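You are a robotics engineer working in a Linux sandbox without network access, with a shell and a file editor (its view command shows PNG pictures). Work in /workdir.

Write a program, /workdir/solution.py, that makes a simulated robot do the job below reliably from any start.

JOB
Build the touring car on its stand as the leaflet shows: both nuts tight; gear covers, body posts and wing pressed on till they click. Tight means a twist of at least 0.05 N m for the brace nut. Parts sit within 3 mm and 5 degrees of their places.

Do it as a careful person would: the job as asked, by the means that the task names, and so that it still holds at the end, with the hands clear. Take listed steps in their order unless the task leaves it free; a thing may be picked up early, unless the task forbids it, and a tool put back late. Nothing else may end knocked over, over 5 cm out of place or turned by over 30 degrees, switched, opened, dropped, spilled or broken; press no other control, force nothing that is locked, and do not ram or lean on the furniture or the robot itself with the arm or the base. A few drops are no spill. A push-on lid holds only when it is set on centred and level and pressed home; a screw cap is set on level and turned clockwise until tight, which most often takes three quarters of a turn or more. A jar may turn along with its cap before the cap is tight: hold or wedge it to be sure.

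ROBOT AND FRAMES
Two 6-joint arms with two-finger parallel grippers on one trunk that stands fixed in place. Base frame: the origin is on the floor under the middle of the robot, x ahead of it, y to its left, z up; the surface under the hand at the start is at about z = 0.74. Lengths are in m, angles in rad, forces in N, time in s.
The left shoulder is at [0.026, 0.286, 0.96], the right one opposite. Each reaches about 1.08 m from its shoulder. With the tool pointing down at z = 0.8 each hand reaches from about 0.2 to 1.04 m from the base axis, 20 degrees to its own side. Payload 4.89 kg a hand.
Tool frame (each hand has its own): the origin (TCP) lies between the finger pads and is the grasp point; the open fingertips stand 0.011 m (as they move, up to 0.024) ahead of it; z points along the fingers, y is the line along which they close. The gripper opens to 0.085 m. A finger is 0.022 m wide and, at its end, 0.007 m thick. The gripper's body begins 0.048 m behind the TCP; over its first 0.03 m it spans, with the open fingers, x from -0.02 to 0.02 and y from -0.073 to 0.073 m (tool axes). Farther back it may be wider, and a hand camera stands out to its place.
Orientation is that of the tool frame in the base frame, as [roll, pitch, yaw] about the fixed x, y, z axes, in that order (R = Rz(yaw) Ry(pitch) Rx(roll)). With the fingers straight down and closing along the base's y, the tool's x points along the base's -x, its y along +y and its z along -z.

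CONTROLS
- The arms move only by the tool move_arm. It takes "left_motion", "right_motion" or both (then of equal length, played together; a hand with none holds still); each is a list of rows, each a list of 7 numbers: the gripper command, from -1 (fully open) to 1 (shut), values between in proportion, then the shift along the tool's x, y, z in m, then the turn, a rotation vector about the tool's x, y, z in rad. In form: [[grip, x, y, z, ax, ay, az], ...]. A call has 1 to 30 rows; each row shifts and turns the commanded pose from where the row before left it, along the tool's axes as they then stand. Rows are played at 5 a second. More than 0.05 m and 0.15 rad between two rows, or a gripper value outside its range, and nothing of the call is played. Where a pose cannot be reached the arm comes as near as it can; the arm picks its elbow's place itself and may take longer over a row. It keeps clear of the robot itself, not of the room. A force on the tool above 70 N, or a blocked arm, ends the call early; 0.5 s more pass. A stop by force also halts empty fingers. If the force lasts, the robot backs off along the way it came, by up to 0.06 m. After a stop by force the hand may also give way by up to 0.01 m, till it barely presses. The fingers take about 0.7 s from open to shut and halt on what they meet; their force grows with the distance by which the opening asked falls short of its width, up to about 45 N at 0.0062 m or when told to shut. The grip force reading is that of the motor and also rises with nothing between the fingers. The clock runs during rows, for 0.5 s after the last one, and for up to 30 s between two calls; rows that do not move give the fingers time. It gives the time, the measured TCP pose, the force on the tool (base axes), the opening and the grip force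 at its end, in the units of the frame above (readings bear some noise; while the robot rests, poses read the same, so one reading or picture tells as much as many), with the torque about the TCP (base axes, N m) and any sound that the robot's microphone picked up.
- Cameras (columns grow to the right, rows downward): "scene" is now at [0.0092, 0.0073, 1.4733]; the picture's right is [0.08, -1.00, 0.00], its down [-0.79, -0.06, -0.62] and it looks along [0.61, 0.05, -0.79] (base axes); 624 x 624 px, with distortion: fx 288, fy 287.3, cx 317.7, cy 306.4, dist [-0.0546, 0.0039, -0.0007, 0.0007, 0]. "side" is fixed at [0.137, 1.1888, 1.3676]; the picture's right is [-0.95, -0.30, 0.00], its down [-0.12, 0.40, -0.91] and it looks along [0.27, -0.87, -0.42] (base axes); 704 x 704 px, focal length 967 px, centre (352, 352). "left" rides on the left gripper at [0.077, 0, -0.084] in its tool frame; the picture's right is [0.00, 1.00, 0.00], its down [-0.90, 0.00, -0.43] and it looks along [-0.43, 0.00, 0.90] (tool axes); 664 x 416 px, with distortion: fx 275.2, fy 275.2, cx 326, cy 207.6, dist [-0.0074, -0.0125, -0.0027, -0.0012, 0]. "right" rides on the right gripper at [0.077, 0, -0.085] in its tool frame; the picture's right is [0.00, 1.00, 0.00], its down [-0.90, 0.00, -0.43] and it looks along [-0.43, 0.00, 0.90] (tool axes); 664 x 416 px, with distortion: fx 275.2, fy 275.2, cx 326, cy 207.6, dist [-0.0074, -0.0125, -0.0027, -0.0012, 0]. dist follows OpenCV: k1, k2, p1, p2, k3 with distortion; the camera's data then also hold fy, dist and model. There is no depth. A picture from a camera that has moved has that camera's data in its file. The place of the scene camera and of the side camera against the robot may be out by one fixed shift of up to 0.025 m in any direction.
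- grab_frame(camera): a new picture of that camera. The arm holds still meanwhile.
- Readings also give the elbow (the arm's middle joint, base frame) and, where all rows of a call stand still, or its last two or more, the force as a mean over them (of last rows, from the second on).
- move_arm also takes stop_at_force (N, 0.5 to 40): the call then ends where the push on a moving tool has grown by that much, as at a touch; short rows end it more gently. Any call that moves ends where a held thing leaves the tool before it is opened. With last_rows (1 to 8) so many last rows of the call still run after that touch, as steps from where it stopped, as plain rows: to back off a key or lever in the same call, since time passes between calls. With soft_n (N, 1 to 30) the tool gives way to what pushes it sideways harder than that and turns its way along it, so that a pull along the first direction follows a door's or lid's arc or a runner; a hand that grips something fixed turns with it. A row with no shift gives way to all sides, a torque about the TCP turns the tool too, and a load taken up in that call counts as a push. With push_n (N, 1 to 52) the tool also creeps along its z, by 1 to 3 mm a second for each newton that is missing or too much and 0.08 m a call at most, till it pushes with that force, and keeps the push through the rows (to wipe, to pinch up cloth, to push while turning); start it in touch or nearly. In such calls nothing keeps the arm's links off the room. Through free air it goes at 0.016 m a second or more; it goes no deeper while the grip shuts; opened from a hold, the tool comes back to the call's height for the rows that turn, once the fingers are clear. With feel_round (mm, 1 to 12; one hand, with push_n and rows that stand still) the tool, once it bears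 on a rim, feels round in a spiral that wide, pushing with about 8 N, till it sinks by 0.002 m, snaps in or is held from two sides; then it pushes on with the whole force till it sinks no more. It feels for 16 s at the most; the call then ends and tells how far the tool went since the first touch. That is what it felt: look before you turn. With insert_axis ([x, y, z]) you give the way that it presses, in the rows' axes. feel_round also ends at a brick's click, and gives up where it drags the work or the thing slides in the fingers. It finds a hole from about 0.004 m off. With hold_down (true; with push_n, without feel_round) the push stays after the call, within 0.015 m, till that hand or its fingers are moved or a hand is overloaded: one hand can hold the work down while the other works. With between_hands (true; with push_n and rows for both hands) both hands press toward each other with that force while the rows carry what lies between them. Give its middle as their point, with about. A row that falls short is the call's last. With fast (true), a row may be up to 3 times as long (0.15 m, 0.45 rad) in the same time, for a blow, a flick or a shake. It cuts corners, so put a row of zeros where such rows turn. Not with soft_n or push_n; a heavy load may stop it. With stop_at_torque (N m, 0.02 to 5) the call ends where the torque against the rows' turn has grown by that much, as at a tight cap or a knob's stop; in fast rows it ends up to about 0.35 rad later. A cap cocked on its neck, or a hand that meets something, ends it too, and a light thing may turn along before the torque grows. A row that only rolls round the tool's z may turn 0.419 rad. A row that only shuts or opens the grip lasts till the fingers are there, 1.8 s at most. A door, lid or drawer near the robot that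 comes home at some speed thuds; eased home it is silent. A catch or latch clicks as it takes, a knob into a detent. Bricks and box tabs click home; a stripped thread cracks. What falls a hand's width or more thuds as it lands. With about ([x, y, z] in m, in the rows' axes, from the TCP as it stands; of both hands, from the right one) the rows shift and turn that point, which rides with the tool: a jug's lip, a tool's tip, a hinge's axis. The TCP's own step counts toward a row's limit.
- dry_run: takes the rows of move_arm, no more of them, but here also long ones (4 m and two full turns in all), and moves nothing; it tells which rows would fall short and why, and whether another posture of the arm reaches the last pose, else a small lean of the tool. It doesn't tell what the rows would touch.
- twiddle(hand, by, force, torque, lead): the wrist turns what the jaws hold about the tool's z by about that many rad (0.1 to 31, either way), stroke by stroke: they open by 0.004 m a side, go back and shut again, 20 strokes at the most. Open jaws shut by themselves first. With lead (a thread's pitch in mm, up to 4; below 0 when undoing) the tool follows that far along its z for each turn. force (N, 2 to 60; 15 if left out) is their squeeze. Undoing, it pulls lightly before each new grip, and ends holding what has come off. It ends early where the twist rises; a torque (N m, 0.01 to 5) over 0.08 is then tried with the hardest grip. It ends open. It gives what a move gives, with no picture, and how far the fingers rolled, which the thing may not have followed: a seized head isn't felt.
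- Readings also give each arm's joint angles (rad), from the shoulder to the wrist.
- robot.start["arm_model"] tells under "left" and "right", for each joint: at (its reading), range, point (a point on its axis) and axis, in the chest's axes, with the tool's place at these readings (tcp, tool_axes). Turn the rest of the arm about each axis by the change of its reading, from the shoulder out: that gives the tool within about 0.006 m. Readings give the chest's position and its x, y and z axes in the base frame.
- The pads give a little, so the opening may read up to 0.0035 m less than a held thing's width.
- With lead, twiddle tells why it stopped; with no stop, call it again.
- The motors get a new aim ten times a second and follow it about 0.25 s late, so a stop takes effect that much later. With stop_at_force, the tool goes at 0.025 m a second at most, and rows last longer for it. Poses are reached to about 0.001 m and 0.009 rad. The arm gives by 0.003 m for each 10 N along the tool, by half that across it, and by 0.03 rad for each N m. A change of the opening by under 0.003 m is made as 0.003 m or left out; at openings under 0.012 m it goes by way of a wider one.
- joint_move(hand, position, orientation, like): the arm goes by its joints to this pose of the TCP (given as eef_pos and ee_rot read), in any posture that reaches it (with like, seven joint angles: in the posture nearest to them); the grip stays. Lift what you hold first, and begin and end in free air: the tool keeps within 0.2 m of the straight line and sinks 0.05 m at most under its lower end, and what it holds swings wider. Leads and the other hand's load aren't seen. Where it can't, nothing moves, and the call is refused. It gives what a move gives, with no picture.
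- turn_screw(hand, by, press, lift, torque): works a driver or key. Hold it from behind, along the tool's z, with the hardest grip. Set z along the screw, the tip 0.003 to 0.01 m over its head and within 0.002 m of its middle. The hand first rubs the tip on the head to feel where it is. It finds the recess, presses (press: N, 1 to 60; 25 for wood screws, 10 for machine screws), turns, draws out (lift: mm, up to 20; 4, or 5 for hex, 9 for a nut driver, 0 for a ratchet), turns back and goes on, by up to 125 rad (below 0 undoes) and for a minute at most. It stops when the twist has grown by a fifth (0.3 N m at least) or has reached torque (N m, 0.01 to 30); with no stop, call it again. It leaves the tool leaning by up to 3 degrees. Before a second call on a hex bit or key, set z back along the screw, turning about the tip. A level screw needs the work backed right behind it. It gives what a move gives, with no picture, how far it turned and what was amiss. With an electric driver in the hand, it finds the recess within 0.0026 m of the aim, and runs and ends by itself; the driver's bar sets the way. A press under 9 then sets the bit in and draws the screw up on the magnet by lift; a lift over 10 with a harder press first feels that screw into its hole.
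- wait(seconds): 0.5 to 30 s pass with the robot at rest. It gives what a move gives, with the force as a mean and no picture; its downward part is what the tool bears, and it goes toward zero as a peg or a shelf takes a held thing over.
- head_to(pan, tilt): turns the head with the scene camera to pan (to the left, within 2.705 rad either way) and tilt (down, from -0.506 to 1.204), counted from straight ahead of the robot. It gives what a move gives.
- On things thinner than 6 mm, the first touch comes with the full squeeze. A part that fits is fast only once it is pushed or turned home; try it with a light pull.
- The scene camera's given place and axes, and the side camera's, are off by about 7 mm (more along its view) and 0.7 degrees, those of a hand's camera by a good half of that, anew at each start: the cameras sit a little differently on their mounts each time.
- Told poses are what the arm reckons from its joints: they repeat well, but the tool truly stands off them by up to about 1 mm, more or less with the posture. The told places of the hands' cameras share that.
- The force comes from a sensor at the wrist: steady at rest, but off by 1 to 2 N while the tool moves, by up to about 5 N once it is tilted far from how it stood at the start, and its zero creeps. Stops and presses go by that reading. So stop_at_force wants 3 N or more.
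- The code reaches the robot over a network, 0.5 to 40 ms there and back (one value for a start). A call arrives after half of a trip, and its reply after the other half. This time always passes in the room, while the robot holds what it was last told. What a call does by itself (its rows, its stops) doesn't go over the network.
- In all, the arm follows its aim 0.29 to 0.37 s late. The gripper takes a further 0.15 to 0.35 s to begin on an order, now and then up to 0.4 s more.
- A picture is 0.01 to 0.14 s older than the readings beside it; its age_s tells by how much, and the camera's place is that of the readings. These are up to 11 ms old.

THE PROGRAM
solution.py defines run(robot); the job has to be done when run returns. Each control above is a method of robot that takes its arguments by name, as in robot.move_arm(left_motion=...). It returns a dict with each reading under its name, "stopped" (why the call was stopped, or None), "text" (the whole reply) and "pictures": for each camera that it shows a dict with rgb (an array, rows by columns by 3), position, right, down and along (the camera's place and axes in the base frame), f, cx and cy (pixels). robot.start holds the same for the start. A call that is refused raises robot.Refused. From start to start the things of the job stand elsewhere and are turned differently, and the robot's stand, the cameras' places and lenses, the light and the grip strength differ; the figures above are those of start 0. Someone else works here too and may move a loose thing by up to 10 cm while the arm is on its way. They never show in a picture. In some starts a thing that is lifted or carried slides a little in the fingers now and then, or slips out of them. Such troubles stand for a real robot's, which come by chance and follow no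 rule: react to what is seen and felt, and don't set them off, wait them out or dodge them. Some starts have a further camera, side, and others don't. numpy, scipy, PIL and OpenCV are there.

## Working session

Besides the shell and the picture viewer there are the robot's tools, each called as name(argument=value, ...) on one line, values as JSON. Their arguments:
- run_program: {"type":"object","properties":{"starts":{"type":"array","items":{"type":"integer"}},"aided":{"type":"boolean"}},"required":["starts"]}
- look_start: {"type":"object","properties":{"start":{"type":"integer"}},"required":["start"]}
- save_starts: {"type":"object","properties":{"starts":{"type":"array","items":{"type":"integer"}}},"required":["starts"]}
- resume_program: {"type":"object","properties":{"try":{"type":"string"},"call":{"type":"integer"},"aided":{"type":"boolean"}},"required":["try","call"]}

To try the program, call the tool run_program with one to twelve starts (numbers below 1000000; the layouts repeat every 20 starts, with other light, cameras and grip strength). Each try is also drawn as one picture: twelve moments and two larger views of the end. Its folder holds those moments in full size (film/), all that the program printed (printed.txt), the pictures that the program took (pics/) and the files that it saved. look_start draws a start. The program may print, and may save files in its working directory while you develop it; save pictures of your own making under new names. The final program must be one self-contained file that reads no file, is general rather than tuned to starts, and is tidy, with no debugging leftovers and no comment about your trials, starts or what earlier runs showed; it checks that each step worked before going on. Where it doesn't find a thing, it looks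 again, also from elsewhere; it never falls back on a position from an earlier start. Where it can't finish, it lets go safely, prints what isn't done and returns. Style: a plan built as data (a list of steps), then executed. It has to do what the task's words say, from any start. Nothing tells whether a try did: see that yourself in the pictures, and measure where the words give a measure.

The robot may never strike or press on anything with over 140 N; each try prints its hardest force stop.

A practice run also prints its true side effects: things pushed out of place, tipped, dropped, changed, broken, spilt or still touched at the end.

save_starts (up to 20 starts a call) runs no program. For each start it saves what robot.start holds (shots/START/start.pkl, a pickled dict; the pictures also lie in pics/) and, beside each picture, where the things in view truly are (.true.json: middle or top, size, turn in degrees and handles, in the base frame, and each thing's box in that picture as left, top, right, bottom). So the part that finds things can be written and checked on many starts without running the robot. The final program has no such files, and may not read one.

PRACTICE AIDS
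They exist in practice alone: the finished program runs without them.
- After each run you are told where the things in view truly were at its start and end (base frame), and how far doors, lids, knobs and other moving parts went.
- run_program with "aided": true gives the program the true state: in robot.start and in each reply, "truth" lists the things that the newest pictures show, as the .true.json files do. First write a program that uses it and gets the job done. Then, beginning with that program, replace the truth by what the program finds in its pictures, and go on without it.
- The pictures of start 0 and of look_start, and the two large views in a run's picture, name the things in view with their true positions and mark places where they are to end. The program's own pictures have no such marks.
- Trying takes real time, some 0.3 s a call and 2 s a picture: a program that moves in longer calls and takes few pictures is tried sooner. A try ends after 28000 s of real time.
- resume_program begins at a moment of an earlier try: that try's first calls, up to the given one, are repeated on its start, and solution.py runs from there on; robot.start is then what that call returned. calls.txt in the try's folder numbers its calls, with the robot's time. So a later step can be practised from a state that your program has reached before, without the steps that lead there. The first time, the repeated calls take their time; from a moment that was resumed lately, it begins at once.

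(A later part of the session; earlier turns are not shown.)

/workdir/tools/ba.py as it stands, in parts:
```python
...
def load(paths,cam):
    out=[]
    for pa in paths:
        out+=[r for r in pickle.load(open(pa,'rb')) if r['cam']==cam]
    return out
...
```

```bash
cd /workdir; cat src/t_chassis.py src/t_parts.py; cat src/x_hand.py
```

```text
PLATE = 23.0
def tray(x, y, length, width, wall=2.4, height=6.0):
    a, b = length / 2, width / 2
    def side(s, c, h): return [(c + s * h, PLATE), (c + s * h, PLATE + height - 2), (c + s * (h + 1.8), PLATE + height), (c + s * (h + wall), PLATE + height), (c + s * (h + wall), PLATE)]
    return [prism(side(s, y, b), 0, (x - a - wall, x + a + wall), 'black') for s in (-1, 1)] + [prism(side(s, x, a), 1, (y - b, y + b), 'black') for s in (-1, 1)]
def chassis_solids():
    z = (20, PLATE)
    plate = [prism([(-71, -54), (71, -54), (88, -22), (88, 22), (71, 54), (-71, 54), (-88, 22), (-88, -22)], 2, z, 'plate'),
             box((-130, -88), (-22, 22), z, 'plate'), box((88, 140), (-22, 22), z, 'plate'),
             prism([(-130, -22), (-130, 22), (-142, 30), (-160, 30), (-160, -30), (-142, -30)], 2, z, 'plate'),
             prism([(140, -22), (140, 22), (160, 10), (160, -10)], 2, z, 'plate')]
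    gear = mirrored([box((77.2, 93.5), (12.5, 16.8), (PLATE, 52), 'black'), box((106.5, 122.8), (12.5, 16.8), (PLATE, 52), 'black'),
                     box((93.5, 106.5), (12.5, 16.8), (PLATE, 36.5), 'black'), box((77.2, 80.5), (4.5, 12.5), (PLATE, 52), 'black')], 1)
    gear += [box((77.2, 80.5), (-4.5, 4.5), (PLATE, 38), 'black'), box((119.5, 122.8), (-12.5, 12.5), (PLATE, 52), 'black'),
             rod(2, (131, 0), [(PLATE, 8.6), (62, 8.6)], 'red'), rod(2, (131, 0), [(62, 5.5), (75, 5.5)], 'steel')]
    studs = [s for x in (-33, 61) for s in (rod(2, (x, -35), [(PLATE, 8.8), (41, 8.8)], 'red'), rod(2, (x, -35), [(41, 4), (54, 4)], 'steel'))]
    cradle = [s for x in (16, 44) for s in (box((x - 2.8, x + 2.8), (9.5, 13), (PLATE, 45), 'red'), box((x - 2.8, x + 2.8), (41.5, 45), (PLATE, 45), 'red'), box((x - 2.8, x + 2.8), (13, 41.5), (PLATE, 28.5), 'red'))]
    cradle += [box((5, 8), (20.5, 34.5), (PLATE, 34), 'red'), box((52.5, 55.5), (20.5, 34.5), (PLATE, 34), 'red')]
    ends = mirrored([rod(2, (-151, 16), [(PLATE, 5.6), (41, 5.6)], 'black')], 1) + [box((146.5, 157.5), (-9, 9), (PLATE, 51), 'black'), box((149.7, 154.3), (-5.7, 5.7), (51, 63), 'black')]
    trays = tray(14, -35, 73, 31) + tray(-56, -35, 21, 27) + tray(-55, 33, 16, 33) + tray(-16, 33, 31, 27)
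    return plate + mirrored(gear, 0) + studs + cradle + ends + trays
def rounded(a, b, r):
    return [(sx * (a - dx), sy * (b - dy)) for sx in (-1, 1) for sy in (-1, 1) for dx, dy in ((0, r), (r, 0))]
SH = dict(
 battery=lambda: Shape([box((-36, 36), (-15, 15), (0, 19), 'purple')]),
 brace=lambda: Shape([prism(rounded(54, 7, 1.5), 2, (0, 4), 'yellow'), box((-18, 18), (-4, 4), (4, 12), 'yellow')], marks=[((s * 46, 0, z), n, 5) for s in (-1, 1) for z, n in ((4, Z), (0, -Z))]),
 receiver=lambda: Shape([box((-10, 10), (-13, 13), (0, 16), 'white')]),
 servo=lambda: Shape([box((-7.5, 7.5), (-16, 16), (0, 27), 'blue'), rod(2, (0, -10), [(27, 11), (30, 11)], 'black'), prism([(4, -14), (4, -6), (-15, -8), (-15, -12)], 2, (30, 32.5), 'white')]),
 esc=lambda: Shape([box((-15, 15), (-13, 13), (0, 8), 'black'), box((-15, 15), (-13, 13), (8, 20), 'green')]),
 motor=lambda: Shape([rod(0, (0, 0), [(-22, 28), (-15, 28)], 'black'), rod(0, (0, 0), [(-15, 28), (22, 28)], 'steel'), rod(0, (0, 0), [(22, 3), (26, 3)], 'steel'), rod(0, (0, 0), [(26, 17.5), (32, 17.5)], 'brass')]),
 axle=lambda: Shape([rod(1, (0, 0), [(-3, 25.5), (3, 25.5)], 'cream')] + mirrored([rod(1, (0, 0), [(3, 22), (9.5, 22), (11, 19.5)], 'cream'), rod(1, (0, 0), [(11, 12), (17, 12)], 'steel'), rod(1, (0, 0), [(17, 6), (58, 6)], 'steel'), rod(1, (0, 0), [(58, 54), (61, 60), (79, 60), (82, 54)], 'black')], 1), marks=[((0, s * 58, 0), (0, -s, 0), 46) for s in (-1, 1)] + [((0, s * 82, 0), (0, s, 0), 46) for s in (-1, 1)]),
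 shaft=lambda: Shape([rod(0, (0, 0), [(-76, 6), (56, 6)], 'red'), rod(0, (0, 0), [(56, 36.5), (62, 36.5)], 'white'), rod(0, (0, 0), [(62, 6), (76, 6)], 'red')] + mirrored([rod(0, (0, 0), [(76, 8), (81, 8)], 'steel'), rod(0, (0, 0), [(81, 10.5), (82, 10.5), (86, 6)], 'grey')], 0)),
 deck=lambda: Shape([prism(rounded(140, 11, 3), 2, (0, 3), 'black'), box((-20, 20), (-4.5, 4.5), (3, 13), 'green')], marks=[((s * 131, 0, z), n, 6.5) for s in (-1, 1) for z, n in ((3, Z), (0, -Z))], spacing=2),
 bumper=lambda: Shape([prism([(-16.2, 0)] + [(x, s * y) for s in (-1, 1) for x, y in ((-12.6, 27), (-3, 44), (0, 46), (8.5, 46), (11, 43.5))], 2, (0, 16), 'grey')], marks=[((0, s * 16, z), n, 7) for s in (-1, 1) for z, n in ((16, Z), (0, -Z))]),
 nut=lambda: Shape([rod(2, (0, 0), [(0, 10), (3, 10)], 'brass'), rod(2, (0, 0), [(3, 16), (13, 16)], 'brass')], marks=[((0, 0, 13), Z, 4.2), ((0, 0, 0), -Z, 4.2)], spacing=1),
 cover=lambda: Shape([box((-26, 26), (-20, 20), (0, 12.5), 'orange')]),
 post=lambda: Shape([rod(2, (0, 0), [(0, 13), (19, 13), (20, 11)], 'white'), rod(2, (0, 0), [(20, 6.4), (32, 5.2)], 'white')], marks=[((0, 0, 0), -Z, 7)], spacing=1),
 wing=lambda: Shape([box((-6, 6), (-9, 9), (0, 18), 'teal'), prism([(-9, 18), (-9, 24), (21, 29), (21, 25)], 1, (-47, 47), 'teal')] + mirrored([prism([(-10, 17), (-10, 26), (24, 34), (24, 17)], 1, (47, 49), 'teal')], 1)),
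)
import pickle, time
DOWN = np.diag([-1.0, 1.0, -1.0])
def tip_z(w): return 11 + math.sqrt(57.5 ** 2 - (w / 2 - 5.5) ** 2) - 44
class H:
    log = []
    def __init__(s, robot, side):
        s.robot, s.side = robot, side
        s.read(robot.start); s.aim = s.pose; s.grip = -1 if s.opening > 84 else 1 if s.r[side + '_grip_force'] > 10 else 1 - s.opening / 42.5
        m = {'left': -1, 'right': 1}[side]
        s.base = np.array([60, -420 * m, 960.]); s.off = 134 * m
    def read(s, r):
        s.r = r; h = s.side
        s.pose = pose_of(np.array(r[h + '_eef_pos']) * 1e3, Rotation.from_euler('xyz', r[h + '_ee_rot']).as_matrix())
        s.opening = r[h + '_opening'] * 1e3; s.force = np.array(r.get(h + '_mean force', r[h + '_ft_force']))
    def frame(s, p, z):
        w = p - 242 * z - s.base
        a = math.atan2(w[1], w[0]) - math.asin(s.off / math.hypot(w[0], w[1]))
        n = np.array([-math.sin(a), math.cos(a), 0]); x = -unit(np.cross(z, n))
        return np.c_[x, np.cross(z, x), z]
    def roll(s, P):
        return heading(s.frame(P[:3, 3], P[:3, 2]).T @ P[:3, :3])
    def line(s, a, b, step=40, tr=0.13):
        ra, rb = s.roll(a), s.roll(b); sw = rotvec(swing(a[:3, 2], b[:3, 2]))
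        n = max(1, math.ceil(max(np.linalg.norm(b[:3, 3] - a[:3, 3]) / step, (abs(rb - ra) + np.linalg.norm(sw)) / tr * 1.0 + np.linalg.norm(b[:3, 3] - a[:3, 3]) / 60)))
        out = []
        for t in np.arange(1, n + 1) / n:
            p = a[:3, 3] + t * (b[:3, 3] - a[:3, 3]); out.append(pose_of(p, s.frame(p, turn(sw, t) @ a[:3, 2]) @ turn(Z, ra + t * (rb - ra))))
        return out
    def play(s, poses, say=None, **k):
        for i in range(0, len(poses), 30):
            rows = []
            for P in poses[i:i + 30]:
                d = offset(s.aim, P); rows.append([float(s.grip), *map(float, d[:3] / 1e3), *map(float, d[3:])]); s.aim = P
            r = s.robot.move_arm(**{s.side + '_motion': rows}, **k); s.read(r)
            err = s.pose[:3, 3] - s.aim[:3, 3]
            if say or r['stopped']: s.say(say, err)
            if r['stopped'] or 'push_n' in k or 'soft_n' in k: s.aim = s.pose; break
            if np.linalg.norm(err) < 1.5: s.aim = nudged(s.aim, 0.2 * offset(s.aim, s.pose))
        return r
    def say(s, t, err=None):
        r = s.r; h = s.side
        extra = [l for l in r['text'].split('\n') if not l.startswith(('left', 'right', 'chest', 'head', 'clock'))]
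        print(f"{t}: t{r['clock']} p{s.pose[:3, 3].round(1)} e{None if err is None else err.round(1)} F{s.force.round(1)} T{r[h + '_wrist_torque']} w{s.opening:.1f} g{r[h + '_grip_force']}", (r['stopped'] or '')[:20], [x[:150] for x in extra if not x.startswith('stopped in')] or '', [k for k in r if 'sound' in k] or '')
    def go(s, *goals, still=1, say=None, step=40, **k):
        P = []; a = s.aim
        for g in goals: P += s.line(a, g, step); a = g
        return s.play(P + [a] * still, say, **k)
    def width(s, w, say=None):
        s.grip = float(np.clip(1 - w / 42.5, -1, 1)); return s.play([s.aim] * 3, say)
    def snap(s, tag):
        r = s.robot.grab_frame(camera=s.side)
        H.log.append(dict(tag=tag, cam=s.side, pic=r['pictures'][s.side], read={k: v for k, v in s.r.items() if k not in ('pictures', 'arm_model')}, truth=r.get('truth')))
    def over(s, P, z=880):
        up = lambda Q: shifted(Q, Z * max(0, z - Q[2, 3]))
        return s.go(up(s.aim), up(P), P)
def P6(x, y, z, yaw, tilt=0, roll=0): return pose_of((x, y, z), Rotation.from_euler('xyz', [roll, tilt, yaw], degrees=True).as_matrix())
def grasp(tip, close, w, along=-Z):
    y = unit(np.array(close, float)); z = unit(np.array(along, float))
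    return pose_of(np.array(tip) - z * tip_z(w), np.c_[np.cross(y, z), y, z])
def flip(G): return G @ pose_of(rot=turn(Z, math.pi))
def save(): pickle.dump(H.log, open('log.pkl', 'wb'))
CAR = P6(682, -108, 748, -90)
def pick(h, name, at, G, w, goal=None, margin=10):
    if goal is not None and max(abs(h.roll(at @ G)), abs(h.roll(goal @ G))) > max(abs(h.roll(at @ flip(G))), abs(h.roll(goal @ flip(G)))): G = flip(G)
    h.width(w + margin)
    h.over(shifted(at @ G, 40 * Z)); h.snap(name + ' pre')
    h.go(shifted(at @ G, (tip_z(w) - tip_z(w + margin)) * 0 * Z), stop_at_force=8, say=name + ' down')
    h.width(0, name + ' shut'); h.snap(name + ' shut')
    h.go(shifted(h.aim, 40 * Z), still=3, say=name + ' lifted'); h.snap(name + ' lifted')
    return G
def put(h, name, goal, G, w, hover=12, force=8, beyond=4, let=True):
    h.over(shifted(goal @ G, hover * Z)); h.play([h.aim] * 2, name + ' hover'); h.snap(name + ' hover')
    h.go(shifted(goal @ G, -beyond * Z), step=2, still=0, stop_at_force=force, say=name + ' in')
    h.play([h.aim] * 3, name + ' rest')
    print('    off goal', (h.pose[:3, 3] - (goal @ G)[:3, 3]).round(1))
    if let:
        h.width(w + 7, name + ' open'); h.go(shifted(h.aim, 35 * Z)); h.snap(name + ' done')
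```

```bash
cd /workdir; cat tools/ortho.py tools/dev.py tools/show.py tools/montage.py; cat src/e8.py
```

```text
import pickle,sys,numpy as np,cv2
sys.path.insert(0,'/workdir/tools')
from scipy.spatial.transform import Rotation as Rot
from PIL import Image, ImageDraw
from show import bright
from montage import montage
HE={'left':(np.radians([0.263,0.213,0.416]),np.array([3.01,1.9,4.5])/1e3),'right':(np.radians([0.114,0.05,0.227]),np.array([-2.35,-2.48,-3.02])/1e3)}
def campose(r):
    p=r['pic']; R=np.array([p['right'],p['down'],p['along']]).T; U,_,Vt=np.linalg.svd(R); R=U@Vt
    w,t=HE[r['cam']]
    return R@Rot.from_rotvec(w).as_matrix(),np.array(p['position'])+R@t
def proj(r,P):
    p=r['pic']; R,T=campose(r); q=(P-T)@R; x=q[...,0]/q[...,2]; y=q[...,1]/q[...,2]; r2=x*x+y*y
    k1,k2,p1,p2,_=p['dist']; d=1+k1*r2+k2*r2*r2
    u=p['f']*(x*d+2*p1*x*y+p2*(r2+2*x*x))+p['cx']; v=p['fy']*(y*d+p1*(r2+2*y*y)+2*p2*x*y)+p['cy']
    bad=(q[...,2]<0.01)|(r2>2.4); u[bad]=-9
    return u,v
CAR=np.array([[0,1,0],[-1,0,0],[0,0,1.]])
def ortho(recs,org,Rm,ax,val,ur,vr,s=6,step=10):
    ua,va={'z':(0,1),'y':(0,2),'x':(1,2)}[ax]; wa=3-ua-va
    U,V=np.meshgrid(ur[0]+(np.arange(int((ur[1]-ur[0])*s))+.5)/s,vr[1]-(np.arange(int((vr[1]-vr[0])*s))+.5)/s)
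    P=np.zeros(U.shape+(3,)); P[...,ua]=U;P[...,va]=V;P[...,wa]=val
    P=P/1e3@Rm.T+org; st=[]
    for r in recs:
        u,v=proj(r,P); im=cv2.remap(r['pic']['rgb'],u.astype(np.float32),v.astype(np.float32),cv2.INTER_CUBIC).astype(np.float32)
        bad=(u<0)|(u>663)|(v<0)|(v>415)|((v>255)&(np.abs(u-326)>75))|(v>390)
        if len(recs)>1: im[bad]=np.nan
        st.append(im)
    a=np.nan_to_num(np.nanmedian(st,axis=0)) if len(st)>1 else st[0]
    im=Image.fromarray(bright(a)); d=ImageDraw.Draw(im)
    for g in np.arange(np.ceil(ur[0]/step)*step,ur[1],step):
        d.text(((g-ur[0])*s+1,1),f'{g:.0f}',fill=(255,0,255))
        for h in np.arange(np.ceil(vr[0]/step)*step,vr[1],step):
            x,y=(g-ur[0])*s,(vr[1]-h)*s; d.line([x-2,y,x+2,y],fill=(0,255,255)); d.line([x,y-2,x,y+2],fill=(0,255,255))
    for h in np.arange(np.ceil(vr[0]/step)*step,vr[1],step): d.text((1,(vr[1]-h)*s-5),f'{h:.0f}',fill=(255,0,255))
    d.text((30,14),f'{ax}={val}',fill=(255,255,0))
    return im
def tri(obs):
    A=np.zeros((3,3));b=np.zeros(3)
    for r,u,v in obs:
        p=r['pic']; K=np.array([[p['f'],0,p['cx']],[0,p['fy'],p['cy']],[0,0,1]])
        n=cv2.undistortPoints(np.array([[[u,v]]],float),K,np.array(p['dist']))[0,0]; R,T=campose(r); d=R@[*n,1]; d/=np.linalg.norm(d)
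        M=np.eye(3)-np.outer(d,d); A+=M; b+=M@T
    return np.linalg.solve(A,b)
L4=pickle.load(open('/workdir/runs/004_start16/log.pkl','rb')); L5=pickle.load(open('/workdir/runs/005_start16/log.pkl','rb'))
ORG=np.array([0.682,-0.108,0.748])
import sys,pickle,time
sys.path.insert(0,'/workdir/tools')
from PIL import Image, ImageDraw
from montage import montage
from show import bright
def loadsrc(*names):
    exec('\n'.join(open(f'/workdir/src/{n}.py').read() for n in names),sys._getframe(1).f_globals)
def overlay(g,view,items,scale=3,box=None,rot=True,col=(0,255,255)):
    np=g['np']
    im=Image.fromarray(bright(view.rgb)); im=im.resize((im.width*scale,im.height*scale),Image.BICUBIC); d=ImageDraw.Draw(im); allp=[]
    for shape,pose in items:
        local=g['inverse'](view.pose)@pose
        idx=shape.edges_seen(g['inverse'](local)[:3,3]); px=view.project(g['moved'](local,shape.points[idx])); allp.append(px)
        for u,v in (px+0.5)*scale: d.rectangle([u-0.7,v-0.7,u+0.2,v+0.2],fill=col)
    if isinstance(box,(int,float)):
        p=np.vstack(allp); c=(p.min(0)+p.max(0))/2; box=(c[0]-box,c[1]-box*.8,c[0]+box,c[1]+box*.8)
    if box is not None: im=im.crop([int(b*scale) for b in box])
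    return im.rotate(180) if rot else im
def plane_offsets(g,shape,obs,reach=1.5):
    """obs: list of (pose, view); prints how far each solid's faces should move"""
    np=g['np']; n=len(shape.planes); rows=[];ys=[];ws=[]
    import scipy.sparse as sp
    I=[];J=[];V=[];k=0
    for pose,v in obs:
        r=g['edge_rows'](shape,pose,v,reach); A,w,s,idx=r[:4]
        ok=shape.owner[idx]>=0; A,w,s,idx=A[ok],w[ok],s[ok],idx[ok]
        M=np.stack([shape.normals_a[idx],shape.normals_b[idx],shape.tangents[idx]],1)
        c=np.einsum('ni,nij->nj',A[:,:3],np.linalg.inv(M))[:,:2]
        for q in range(2): I.append(k+np.arange(len(idx))); J.append(shape.plane_ids[idx,q]); V.append(c[:,q])
        k+=len(idx); ys.append(w); ws.append(s*s/(s*s+100))
    A=sp.csr_matrix((np.concatenate(V),(np.concatenate(I),np.concatenate(J))),shape=(k,n)); y=np.concatenate(ys); w0=np.concatenate(ws)
    fp=list(shape.first_plane)+[n]; B=[];lab=[]
    for si in range(len(shape.solids)):
        N=shape.planes[fp[si]:fp[si+1],:3]
        if len(N)>20:
            ax=[a for a in range(3) if np.ptp(np.unique(shape.solids[si].corners[:,a].round(3)))>0 and len(np.unique(shape.solids[si].corners[:,a].round(3)))<7][0]
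            side=np.abs(N[:,ax])<0.99
            cols=[(f'c{"xyz"[a]}',N[:,a]*side) for a in range(3) if a!=ax]+[('dia',side*0.5),('lo',-1.0*(N[:,ax]<-.99)),('hi',1.0*(N[:,ax]>.99))]
        else:
            cols=[]
            for q,nn in enumerate(N):
                a=np.abs(nn).argmax(); e=np.zeros(len(N))
                if abs(nn[a])>.999: e[q]=np.sign(nn[a]); cols.append((f'{"xyz"[a]}={-shape.planes[fp[si]+q,3]*np.sign(nn[a]):.1f}',e))
                else: e[q]=1; cols.append((f'n{nn.round(1)}',e))
            cols.sort(key=lambda c:c[0])
        for l,e in cols:
            b=np.zeros(n); b[fp[si]:fp[si+1]]=e; B.append(b); lab.append((si,l))
    A=A@sp.csr_matrix(np.array(B).T); x=np.zeros(A.shape[1])
    for it in range(6):
        w=w0/(1+((y-A@x)/0.7)**2)**2; H=(A.T@sp.diags(w)@A).toarray(); x=np.linalg.solve(H+20*np.eye(len(x)),A.T@(w*y))
    for si,s in enumerate(shape.solids):
        t=' '.join(f'{l}:{x[q]:+.2f}' for q,(sj,l) in enumerate(lab) if sj==si and H[q,q]>60)
        if t: print(si,s.colour,s.corners.mean(0).round(1),t)
import pickle,sys,numpy as np
sys.path.insert(0,'/workdir/tools')
from montage import montage
from PIL import Image, ImageDraw
def bright(a,g=0.7,k=1.15):
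    return (np.clip(a.astype(float)/255*k,0,1)**g*255).astype(np.uint8)
def show(path,idx,cols,scale,out='/workdir/tmp/a.png',box=None,rot=True):
    L=pickle.load(open(path,'rb'))
    ims=[]
    for i in idx:
        a=bright(L[i]['pic']['rgb'])
        im=Image.fromarray(a)
        if box: im=im.crop(box)
        if rot: im=im.rotate(180)
        im=im.resize((int(im.width*scale),int(im.height*scale)),Image.LANCZOS)
        ImageDraw.Draw(im).text((4,4),f"{i} {L[i]['tag']}",fill=(255,255,0))
        ims.append(im)
    montage(ims,cols,out)
if __name__=='__main__':
    show(sys.argv[1],eval(sys.argv[2]),int(sys.argv[3]),float(sys.argv[4]),box=eval(sys.argv[5]) if len(sys.argv)>5 else None,out=sys.argv[6] if len(sys.argv)>6 else '/workdir/tmp/a.png')
import sys, numpy as np
from PIL import Image
def montage(ims, cols, out, scale=1):
    ims=[im if isinstance(im,Image.Image) else Image.fromarray(im) for im in ims]
    w=max(i.width for i in ims); h=max(i.height for i in ims)
    rows=(len(ims)+cols-1)//cols
    M=Image.new('RGB',(w*cols,h*rows))
    for k,i in enumerate(ims): M.paste(i,((k%cols)*w,(k//cols)*h))
    if scale!=1: M=M.resize((int(M.width*scale),int(M.height*scale)),Image.LANCZOS)
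    M.save(out)
if __name__=='__main__':
    montage([Image.open(p).convert('RGB') for p in sys.argv[4:]],int(sys.argv[2]),sys.argv[1],float(sys.argv[3]))
CAR = P6(681.7, -107.2, 748, -90)
def press(h, name, top, close, force=32):
    h.width(0)
    G = grasp(top, close, 0)
    if abs(h.roll(G)) > abs(h.roll(flip(G))): G = flip(G)
    h.over(shifted(G, 6 * Z)); h.snap(name + ' over')
    h.go(shifted(G, -10 * Z), step=2, still=0, stop_at_force=4, say=name + ' touch')
    z0 = h.pose[2, 3]; print('   top at', z0 - tip_z(0) - 748)
    for k in range(9):
        h.aim = shifted(h.aim, 0 * Z)
        r = h.play([shifted(h.aim, -1 * Z), shifted(h.aim, -2 * Z)] + [shifted(h.aim, -2 * Z)] * 2, name + ' push')
        if h.force[2] > force or 'click' in r['text']: break
    h.snap(name + ' pressed')
    h.go(shifted(h.aim, 40 * Z)); h.snap(name + ' done')
def run(robot):
    L, R = H(robot, 'left'), H(robot, 'right')
    try:
        R.play([R.aim] * 15, 'cover push', push_n=30); R.snap('cover pushed')
        print(R.r['text'][-300:])
        R.width(48, 'open'); R.go(shifted(R.aim, 35 * Z)); R.snap('cover done')
        R.go(shifted(R.aim, 100 * Z), pose_of((400, -700, 1100), DOWN))
        goal = CAR @ pose_of((-100, 0, 46))
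        L.go(pose_of((600, 250, 950), DOWN))
        G = pick(L, 'cover', P6(785.8, 236.8, 746.5, -164.9, -11.8, -4.5), grasp((0, 0, 4), Y, 40), 40, goal)
        put(L, 'cover', goal, G, 40, hover=14)
        press(L, 'cover', moved(CAR, (-100, 0, 61)), X)
        goal = CAR @ pose_of((0, 0, 61.5))
        G = pick(L, 'deck', P6(552, -108.2, 756, -90), grasp((0, 0, 4.5), Y, 9), 9, goal)
        put(L, 'deck', goal, G, 9, hover=18)
        ax = unit(np.array([14.5, -4.9, 0])); at = pose_of((464, 251.2, 754.5), np.c_[Z, np.cross(ax, Z), ax])
        al = -unit(X + Z); G = grasp((-5.3 + 7.8, 0, 15 - 7.8), Y, 13, al)
        goal = CAR @ pose_of((-131, 0, 64.5), turn(Z, -100 * DEG))
        G = pick(L, 'post', at, G, 13, goal)
        put(L, 'post', goal, G, 13, hover=16, force=5)
        press(L, 'post', moved(CAR, (-131, 0, 100)), X)
        goal = CAR @ pose_of((-151.5, 0, 22))
        G = pick(L, 'bumper', P6(552.5, 123.8, 748, 0), grasp((-1.7, -25, 5), X, 25.4), 25.4, goal)
        L.over(shifted(CAR @ pose_of((-157, 0, 44)) @ G, 0 * Z), z=900); L.snap('bumper via')
        L.go(CAR @ pose_of((-151.5, 0, 43)) @ G, still=2); L.snap('bumper hover')
        L.go(shifted(goal @ G, -4 * Z), step=2, still=0, stop_at_force=8, say='bumper in'); print('    off goal', (L.pose[:3, 3] - (goal @ G)[:3, 3]).round(1))
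        L.width(31, 'open'); L.go(shifted(L.aim, 45 * Z)); L.snap('bumper done')
        L.go(shifted(L.aim, 100 * Z), pose_of((400, 600, 1100), DOWN))
        goal = CAR @ pose_of((152, 0, 51))
        R.go(pose_of((550, -340, 950), DOWN))
        G = pick(R, 'wing', P6(549, -340.4, 748, 0), grasp((5, -22, 17), X, 30), 30, goal)
        R.go(shifted(R.aim, 60 * Z), pose_of((600, -150, 950), DOWN))
        L.width(85); L.go(pose_of((600, 100, 1000), DOWN))
        cam = pose_of((76.9, 0, -84.75), np.array([[0, 1, 0], [-0.9026, 0, -0.4304], [-0.4304, 0, 0.9026]]).T)
        def look(h, tgt, az, el, dist):
            a, l = az * DEG, el * DEG; hor = np.array([math.cos(a), math.sin(a), 0]); al = hor * math.sin(l) - Z * math.cos(l); dn = hor * math.cos(l) + Z * math.sin(l)
            U, _, Vt = np.linalg.svd(np.c_[np.cross(dn, al), dn, al] @ cam[:3, :3].T); Rt = U @ Vt
            return pose_of(np.array(tgt) - al * dist - Rt @ cam[:3, 3], Rt)
        L.go(look(L, (600, -150, 930), -90, 90, 210), still=2)
        for t, y in ((0, 0), (0, 90), (0, -90), (55, -90), (55, 0), (55, 90)):
            R.go(pose_of((600, -150, 950), turn(X, t * DEG) @ turn(Z, y * DEG) @ DOWN), still=2); L.r = R.r; L.snap('wing under')
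        L.go(pose_of((600, 200, 1000), DOWN), pose_of((400, 600, 1100), DOWN))
        R.go(pose_of((600, -200, 950), DOWN))
        put(R, 'wing', goal, G, 30, hover=16)
        press(R, 'wing', moved(CAR, (153, 0, 84)), X)
    finally:
        save()
```

```bash
cd /workdir; ls start0 start0/pics shots/0 shots/0/pics pics | head -60; cat shots/0/pics/000_scene.true.json | head -c 3000; echo; cat tools/ba.py; cat src/explib.py; cat src/e2.py src/e3.py
```

```text
pics:

shots/0:
pics
start.pkl

shots/0/pics:
000_left.json
000_left.png
000_left.true.json
000_right.json
000_right.png
000_right.true.json
000_scene.json
000_scene.png
000_scene.true.json
000_side.json
000_side.png
000_side.true.json

start0:
pics

start0/pics:
000_left.json
000_left.png
000_right.json
000_right.png
000_scene.json
000_scene.png
000_side.json
000_side.png
{"time_s": 0.0, "things": [{"name": "drive battery", "centre": [0.435, 0.382, 0.757], "size": [0.072, 0.03, 0.019], "yaw": -90.0, "tilt": 0, "foot_top_z": [0.748, 0.767], "box": [179, 327, 209, 341]}, {"name": "battery brace", "centre": [0.408, 0.295, 0.759], "size": [0.108, 0.014, 0.012], "yaw": 144.0, "tilt": 12, "foot_top_z": [0.743, 0.774], "box": [206, 329, 237, 360]}, {"name": "receiver", "centre": [0.573, 0.195, 0.756], "size": [0.02, 0.026, 0.016], "yaw": -167.0, "tilt": 0, "foot_top_z": [0.748, 0.764], "box": [263, 297, 271, 305]}, {"name": "steering servo", "centre": [0.455, 0.095, 0.764], "size": [0.023, 0.032, 0.033], "yaw": -114.0, "tilt": 0, "foot_top_z": [0.748, 0.781], "box": [288, 326, 301, 342]}, {"name": "speed control", "centre": [0.413, 0.142, 0.758], "size": [0.03, 0.026, 0.02], "yaw": 163.0, "tilt": 0, "foot_top_z": [0.748, 0.768], "box": [268, 339, 283, 354]}, {"name": "drive motor", "centre": [0.434, -0.041, 0.765],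 "size": [0.054, 0.028, 0.028], "yaw": -90.0, "tilt": 4, "foot_top_z": [0.75, 0.78], "box": [332, 337, 352, 347]}, {"name": "wheel axle", "centre": [0.632, 0.333, 0.778], "size": [0.061, 0.166, 0.061], "yaw": -90.0, "tilt": 3, "foot_top_z": [0.746, 0.81], "box": [211, 256, 242, 304]}, {"name": "wheel axle", "centre": [0.632, -0.151, 0.778], "size": [0.061, 0.166, 0.061], "yaw": -90.0, "tilt": 3, "foot_top_z": [0.746, 0.81], "box": [367, 264, 390, 314]}, {"name": "drive shaft", "centre": [0.434, -0.176, 0.769], "size": [0.172, 0.037, 0.037], "yaw": -90.0, "tilt": 15, "foot_top_z": [0.746, 0.792], "box": [360, 338, 423, 353]}, {"name": "top deck", "centre": [0.502, 0.092, 0.762], "size": [0.28, 0.022, 0.013], "yaw": -90.0, "tilt": 0, "foot_top_z": [0.756, 0.769], "box": [250, 315, 344, 327]}, {"name": "foam bumper", "centre": [0.499, 0.324, 0.756], "size": [0.027, 0.092, 0.016], "yaw": 0.0, "tilt": 0, "foot_top_z": [0.748, 0.764], "box": [205, 311, 236, 322]}, {"name": "brace nut", "centre": [0.352, 0.43, 0.748], "size": [0.016, 0.016, 0.013], "yaw": -33.0, "tilt": 90, "foot_top_z": [0.738, 0.757], "box": [165, 357, 172, 363]}, {"name": "brace nut", "centre": [0.668, -0.321, 0.746], "size": [0.016, 0.016, 0.013], "yaw": -15.0, "tilt": 0, "foot_top_z": [0.74, 0.753]}, {"name": "gear cover", "centre": [0.508, 0.421, 0.755], "size": [0.052, 0.04, 0.013], "yaw": -62.0, "tilt": 0, "foot_top_z": [0.748, 0.761], "box": [180, 305, 201, 322]}, {"name": "gear cover", "centre": [0.612, -0.294, 0.751], "size": [0.052, 0.04, 0.013], "yaw": -163.0, "tilt": 10, "foot_top_z": [0.74, 0.762], "box": [413, 293, 431, 309]}, {"name": "body post", "centre": [0.657, 0.453, 0.754], "size": [0.013, 0.013, 0.032], "yaw": 172.0, "tilt": 90, "foot_top_z": [0.748, 0.761], "box": [191, 275, 202, 280]}]}
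import pickle,sys,numpy as np,cv2
from scipy.optimize import least_squares
from scipy.spatial.transform import Rotation as Rot
def told(p):
    R=np.array([p['right'],p['down'],p['along']]).T; U,_,Vt=np.linalg.svd(R); return U@Vt,np.array(p['position'])
def load(paths,cam):
    out=[]
    for pa in paths:
        out+=[r for r in pickle.load(open(pa,'rb')) if r['cam']==cam]
    return out
def run(L,cam):
    sift=cv2.SIFT_create(1500,contrastThreshold=0.02)
    st=np.array([cv2.cvtColor(r['pic']['rgb'],cv2.COLOR_RGB2GRAY) for r in L])
    mask=(np.percentile(st,80,axis=0)>75).astype(np.uint8); mask=cv2.erode(mask,np.ones((13,13)))
    F=[]
    for r,g in zip(L,st):
        p=r['pic']; K=np.array([[p['f'],0,p['cx']],[0,p['fy'],p['cy']],[0,0,1]])
        k,d=sift.detectAndCompute(g,mask)
        if len(k)<5: F.append(None); continue
        uv=np.array([q.pt for q in k])-0.25
        n=cv2.undistortPointsIter(uv[:,None],K,np.array(p['dist']),None,None,(3,30,1e-8))[:,0]
        F.append((np.c_[n,np.ones(len(n))],d))
    P=[told(r['pic']) for r in L]
    bf=cv2.BFMatcher(); pairs=[]
    for i in range(len(L)):
        for j in range(i+1,len(L)):
            if F[i] is None or F[j] is None: continue
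            ci=P[i][1]+0.15*P[i][0][:,2]; cj=P[j][1]+0.15*P[j][0][:,2]
            if np.linalg.norm(ci-cj)>0.13 or np.linalg.norm(P[i][1]-P[j][1])<0.03 or P[i][0][:,2]@P[j][0][:,2]<0.7: continue
            for m,n in bf.knnMatch(F[i][1],F[j][1],2):
                if m.distance<0.65*n.distance: pairs.append((i,j,*F[i][0][m.queryIdx],*F[j][0][m.trainIdx]))
    A=np.array(pairs); I=A[:,0].astype(int); J=A[:,1].astype(int)
    R0=np.array([p[0] for p in P]); T0=np.array([p[1] for p in P])
    def res(x,sel):
        R=R0@Rot.from_rotvec(x[:3]).as_matrix(); T=T0+R0@x[3:6]
        o=np.array([x[6],x[7],0]); s=np.array([1+x[8],1+x[8],1])
        a=np.einsum('nij,nj->ni',R[I[sel]],A[sel,2:5]*s+o); b=np.einsum('nij,nj->ni',R[J[sel]],A[sel,5:8]*s+o)
        t=T[J[sel]]-T[I[sel]]; t/=np.linalg.norm(t,axis=1)[:,None]
        e=np.einsum('ni,ni->n',np.cross(a,b),t)
        return e/np.sqrt((np.cross(a,t)**2).sum(1)+(np.cross(b,t)**2).sum(1))*275
    sel=np.abs(res(np.zeros(9),slice(None)))<15
    for free in (6,9):
        f=lambda x:res(np.r_[x,np.zeros(9-free)],sel)
        x=least_squares(f,np.zeros(free),loss='cauchy',f_scale=2,x_scale=0.003).x
        x=least_squares(f,x,loss='cauchy',f_scale=0.4,x_scale=0.003).x
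        print(cam,sel.sum(),'rot deg',np.degrees(x[:3]).round(3),'t mm',(x[3:6]*1e3).round(2),x[6:]*[275,275,1] if free>6 else '','med',np.median(np.abs(f(x))))
if __name__=='__main__':
    run(load(['runs/004_start16/log.pkl'],'left'),'left')
    run(load(['runs/005_start16/log.pkl'],'left'),'left')
    run(load(['runs/005_start16/log.pkl'],'right'),'right')
import math, time, pickle, os, json
import numpy as np
import cv2
from scipy.spatial.transform import Rotation as Rot

DOWN = np.diag([-1.0, 1.0, -1.0])
def rz(a): return Rot.from_euler('z', a).as_matrix()
def ry(a): return Rot.from_euler('y', a).as_matrix()
def rx(a): return Rot.from_euler('x', a).as_matrix()
CAM_P = np.array([0.077, 0, -0.084])
CAM_R = np.array([[0, 1, 0], [-0.903, 0, -0.43], [-0.43, 0, 0.903]]).T

class Ex:
    def __init__(s, robot):
        s.r = robot; s.last = robot.start; s.grip = {'left': -1, 'right': -1}; s.n = 0; s.log = []
    def pose(s, h):
        return np.array(s.last[h + '_eef_pos']), Rot.from_euler('xyz', s.last[h + '_ee_rot']).as_matrix()
    def call(s, name, **k):
        t = time.time()
        r = getattr(s.r, name)(**k)
        if 'left_eef_pos' in r: s.last = r
        s.dt = time.time() - t
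        return r
    def rows(s, h, p, R, step=0.045, turn=0.14, grip=None):
        p0, R0 = s.pose(h)
        if R is None: R = R0
        rv = Rot.from_matrix(R0.T @ R).as_rotvec()
        n = max(1, int(math.ceil(max(np.linalg.norm(p - p0) / step, np.linalg.norm(rv) / turn))))
        out = []
        for i in range(n):
            Ri = R0 @ Rot.from_rotvec(rv * i / n).as_matrix()
            out.append([s.grip[h] if grip is None else grip, *(Ri.T @ (p - p0) / n), *(rv / n)])
        return [[float(v) for v in r] for r in out]
    def go(s, h, p, R=None, step=0.045, turn=0.14, **k):
        p = np.array(p, float)
        rows = s.rows(h, p, R, step, turn)
        for i in range(0, len(rows), 30):
            r = s.call('move_arm', **{h + '_motion': rows[i:i + 30]}, **k)
            if r['stopped']: print('stopped', r['stopped']); break
        return r
    def look_pose(s, target, along, dist, down_hint):
        along = np.array(along, float); along /= np.linalg.norm(along)
        d = np.array(down_hint, float); d -= along * (d @ along); d /= np.linalg.norm(d)
        C = np.array([np.cross(d, along), d, along]).T
        U, _, Vt = np.linalg.svd(C @ CAM_R.T); R = U @ Vt
        return np.array(target) - along * dist - R @ CAM_P, R
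    def snap(s, cam, tag=''):
        r = s.call('grab_frame', camera=cam)
        pic = r['pictures'][cam]
        rec = dict(tag=tag, cam=cam, pic=pic, read={k: v for k, v in s.last.items() if k not in ('pictures', 'arm_model')}, truth=r.get('truth'))
        s.log.append(rec)
        return pic
    def save(s, name='log.pkl'):
        pickle.dump(s.log, open(name, 'wb'))
def view(e, h, tgt, az, el, dist, tag, zmin=0.835):
    a, l = math.radians(az), math.radians(el)
    hor = np.array([math.cos(a), math.sin(a), 0])
    along = hor * math.sin(l) + np.array([0, 0, -math.cos(l)])
    dn = hor * math.cos(l) + np.array([0, 0, math.sin(l)])
    while True:
        p, R = e.look_pose(tgt, along, dist, dn)
        if (p + R[:, 2] * 0.012)[2] >= zmin and (p + R @ CAM_P)[2] > zmin + 0.015: break
        dist += 0.004
    r = e.go(h, p, R)
    err = np.linalg.norm(e.pose(h)[0] - p)
    if err > 0.004: print('short', tag, az, el, err)
    e.snap(h, f'{tag} az{az} el{el}')

def run(robot):
    e = Ex(robot)
    e.go('right', [0.4, -0.78, 1.15], DOWN)
    ox, oy = 0.682, -0.108
    h = 'left'
    # leaflet
    n = np.array([0.85, 0, -0.52])
    e.go(h, [0.7, -0.108, 1.0], DOWN)
    for z, x in ((0.90, 0.925), (0.84, 0.89), (0.785, 0.855)):
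        ys = [0.11, 0.055, 0, -0.055, -0.11]
        if z == 0.84: ys = ys[::-1]
        for y in ys:
            p, R = e.look_pose([x, oy + y, z], n if z > 0.8 else [0.7, 0, -0.7], 0.15, [0.52, 0, 0.85])
            r = e.go(h, p, R, stop_at_force=8) if y == ys[0] else e.go(h, p, R)
            e.snap(h, 'leaflet')
    e.go(h, [0.68, -0.2, 0.95], None)
    Y = [-0.15, -0.10, -0.04, 0.02, 0.09, 0.15]
    k = 0
    for az, el in [(0, 0), (0, 35), (0, 68), (45, 55), (90, 55), (90, 15), (135, 40), (90, 30), (0, 20), (-45, 55), (-90, 55), (-90, 15), (-135, 40), (-178, 40)]:
        ys = Y if k % 2 == 0 else Y[::-1]
        if (az, el) in [(90, 30), (0, 20)]: ys = [0.0]
        else: k += 1
        for y in ys:
            view(e, h, [ox, oy + y, 0.78], az, el, 0.13, f'chassis {y}')
    e.save()
def run(robot):
    e = Ex(robot)
    e.go('right', [0.4, -0.78, 1.15], DOWN)
    P = [('post', [0.479, 0.246, 0.754]), ('battery', [0.485, 0.182, 0.757]), ('bumper', [0.55, 0.124, 0.756]), ('brace', [0.459, 0.048, 0.758]),
         ('servo', [0.462, -0.093, 0.764]), ('motor', [0.484, -0.241, 0.765])]
    h = 'left'
    e.go(h, [0.5, 0.2, 0.9], DOWN)
    k = 0
    for az, el in [(0, 65), (0, 10), (80, 60), (140, 35), (60, 15), (-80, 60), (-170, 55)]:
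        if az == -80: view(e, h, e.pose(h)[0] - [0, 0, 0.05], 0, 25, 0.15, 'via')
        for n, c in (P if k % 2 == 0 else P[::-1]):
            view(e, h, c, az, el, 0.125, n, 0.80)
        k += 1
    e.go(h, e.pose(h)[0] + [0, 0, 0.06], None)
    for az, el in [(-170, 55), (-90, 60), (-90, 10), (0, 60), (0, 10), (90, 60)]:
        view(e, h, [0.673, 0.229, 0.778], az, el, 0.14, 'axle', 0.835)
    for az, el in [(90, 30), (0, 30)]:
        for y in (0.0, -0.108, -0.22):
            view(e, h, [0.552, y, 0.762], az, el, 0.125, 'deck', 0.80)
    e.go(h, e.pose(h)[0] + [0, 0, 0.15], None)
    e.go(h, [0.4, 0.6, 1.1], DOWN)
    h = 'right'
    e.go(h, [0.5, -0.4, 0.92], DOWN)
    P = [('motor', [0.484, -0.241, 0.765]), ('shaft', [0.484, -0.33, 0.769]), ('shaft2', [0.484, -0.43, 0.769]), ('wing', [0.55, -0.36, 0.76]), ('nut', [0.581, -0.484, 0.746]), ('cover', [0.653, -0.497, 0.751])]
    k = 0
    for az, el in [(0, 68), (0, 10), (80, 65), (170, 50), (60, 15), (-80, 60), (-140, 45)]:
        if az == -80: view(e, h, e.pose(h)[0] - [0, 0, 0.05], 0, 25, 0.15, 'via')
        for n, c in (P if k % 2 == 0 else P[::-1]):
            view(e, h, c, az, el, 0.125, n, 0.83 if n == 'cover' else 0.805)
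        k += 1
    e.go(h, e.pose(h)[0] + [0, 0, 0.06], None)
    for az, el in [(-150, 40), (-90, 55), (0, 55), (0, 20), (60, 50), (110, 55), (170, 40)]:
        for y in (-0.25, -0.15):
            view(e, h, [0.682, y, 0.78], az, el, 0.13, 'chassis')
    e.save()
```

View /workdir/start0/pics/000_scene.png

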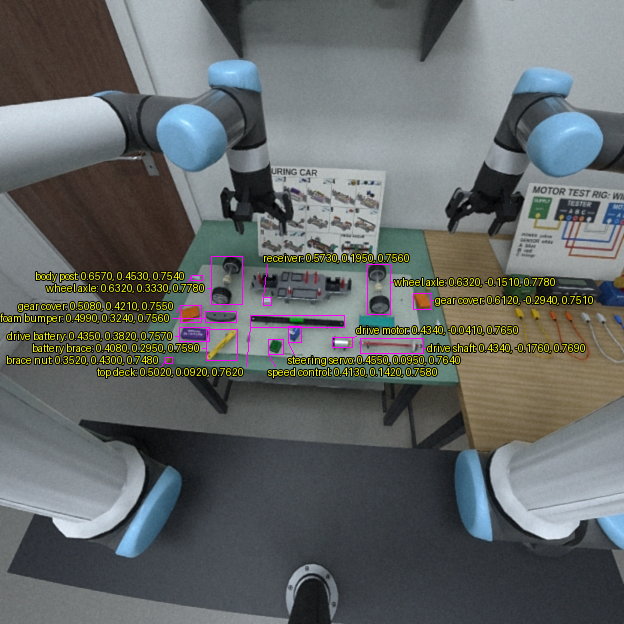

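```bash
cd /workdir; python3 - <<'E'
import pickle,numpy as np
np.set_printoptions(precision=4,suppress=True,linewidth=150)
for k in (0,7):
    s=pickle.load(open(f'shots/{k}/start.pkl','rb'))
    print({a:b for a,b in s.items() if a not in('pictures','text','arm_model','truth')})
    for side in ('left','right'):
        m=s['arm_model'][side]
        if k==0:
            for a,b in m.items(): print(side,a,np.array(b).tolist())
    print({a:b for a,b in s['pictures']['left'].items() if a!='rgb'})
E
```

```text
{'stopped': None, 'clock': 0.0, 'left_eef_pos': [0.5374, 0.1593, 1.0584], 'left_ee_rot': [-3.142, 0.0, 3.142], 'left_ft_force': [0.0, 0.0, 0.0], 'left_wrist_torque': [0.0, 0.0, 0.0], 'left_opening': 0.0853, 'left_grip_force': 0.0, 'left_joint angles': [0.251, 0.105, 0.0, 1.679, 1.782, 1.571, 0.251], 'left_elbow': [0.101, 0.4022, 1.3829], 'right_eef_pos': [0.5774, -0.316, 1.0564], 'right_ee_rot': [3.141, 0.0, 3.141], 'right_ft_force': [0.0, 0.0, 0.0], 'right_wrist_torque': [0.0, 0.0, 0.0], 'right_opening': 0.0853, 'right_grip_force': 0.0, 'right_joint angles': [-0.059, 0.065, 0.0, 1.726, 1.791, 1.571, -0.059], 'right_elbow': [0.088, -0.415, 1.384], 'chest position': [-0.0, -0.0, 0.96], 'chest axes': [[1.0, 0.0004, 0.0], [-0.0004, 1.0, 0.0], [0.0, 0.0, 1.0]], 'head pan, tilt': [0.077, 0.908]}
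left at [0.2515, 0.10385, 0.0, 1.67848, 1.7825, 1.57062, 0.25185]
left range [[-2.96706, 2.96706], [-1.65806, 1.95477], [0.0, 0.0], [0.03491, 2.86234], [-1.15192, 4.76475], [-2.96706, 2.96706], [-3.05433, 3.05433]]
left point [[0.06, 0.42, 0.0], [0.0257, 0.2863, 0.0], [0.0257, 0.2863, 0.0], [0.101, 0.4022, 0.4227], [0.4722, 0.3069, 0.3404], [0.4406, 0.1839, 0.3404], [0.5374, 0.159, 0.2404]]
left axis [[0.0, 0.0, -1.0], [0.2488, 0.9686, 0.0], [0.0, 0.0, 0.0], [0.2488, 0.9686, 0.0], [-0.2488, -0.9686, 0.0], [0.9686, -0.2488, 0.0001], [-0.0001, 0.0001, 1.0]]
left slides [False, False, False, False, False, False, False]
left tcp [0.5375, 0.159, 0.0983]
left tool_axes [[-1.0, -0.0004, -0.0001], [-0.0004, 1.0, -0.0001], [0.0001, -0.0001, -1.0]]
right at [-0.05952, 0.0651, 0.0, 1.72613, 1.79123, 1.57062, -0.05969]
right range [[-2.96706, 2.96706], [-1.65806, 1.95477], [0.0, 0.0], [0.03491, 2.86234], [-1.15192, 4.76475], [-2.96706, 2.96706], [-3.05433, 3.05433]]
right point [[0.06, -0.42, 0.0], [0.0682, -0.2822, 0.0], [0.0682, -0.2822, 0.0], [0.088, -0.4147, 0.4241], [0.4699, -0.4374, 0.3384], [0.4774, -0.3106, 0.3384], [0.5772, -0.3165, 0.2384]]
right axis [[0.0, 0.0, 1.0], [0.0594, 0.9982, 0.0], [0.0, 0.0, 0.0], [0.0594, 0.9982, 0.0], [-0.0594, -0.9982, 0.0], [-0.9982, 0.0594, 0.0001], [-0.0001, 0.0002, -1.0]]
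right slides [False, False, False, False, False, False, False]
right tcp [0.5772, -0.3165, 0.0963]
right tool_axes [[-1.0, -0.0002, 0.0001], [-0.0002, 1.0, 0.0002], [-0.0001, 0.0002, -1.0]]
{'position': array([0.4599, 0.1596, 1.143 ]), 'right': array([0.0018, 1.    , 0.0003]), 'down': array([ 0.9028, -0.0017,  0.43  ]), 'along': array([ 0.43  , -0.0005, -0.9028]), 'f': 275.2, 'cx': 326.0, 'cy': 207.6, 'fy': 275.2, 'dist': array([-0.0074, -0.0125, -0.0027, -0.0012,  0.    ]), 'model': 'radial', 'age_s': 0.114}
{'stopped': None, 'clock': 0.0, 'left_eef_pos': [0.5508, 0.1008, 1.0849], 'left_ee_rot': [3.14, -0.001, 3.14], 'left_ft_force': [0.0, 0.0, 0.0], 'left_wrist_torque': [0.0, 0.0, 0.0], 'left_opening': 0.0851, 'left_grip_force': 0.3, 'left_joint angles': [0.346, 0.194, 0.0, 1.503, 1.695, 1.571, 0.346], 'left_elbow': [0.1349, 0.3859, 1.3771], 'right_eef_pos': [0.4939, -0.3702, 1.1103], 'right_ee_rot': [3.141, 0.002, -3.14], 'right_ft_force': [0.0, 0.0, 0.0], 'right_wrist_torque': [0.0, 0.0, 0.0], 'right_opening': 0.0851, 'right_grip_force': 0.0, 'right_joint angles': [-0.199, -0.18, 0.0, 1.817, 1.639, 1.571, -0.199], 'right_elbow': [-0.0131, -0.3981, 1.3781], 'chest position': [-0.0001, 0.0, 0.9599], 'chest axes': [[1.0, 0.0004, 0.0], [-0.0004, 1.0, 0.0], [0.0, 0.0, 1.0]], 'head pan, tilt': [-0.091, 0.846]}
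{'position': array([0.4748, 0.1004, 1.17  ]), 'right': array([0.0003, 1.    , 0.0018]), 'down': array([ 0.9039, -0.001 ,  0.4276]), 'along': array([ 0.4276,  0.0015, -0.9039]), 'f': 275.2, 'cx': 326.0, 'cy': 207.6, 'fy': 275.2, 'dist': array([-0.0074, -0.0125, -0.0027, -0.0012,  0.    ]), 'model': 'radial', 'age_s': 0.017}
```

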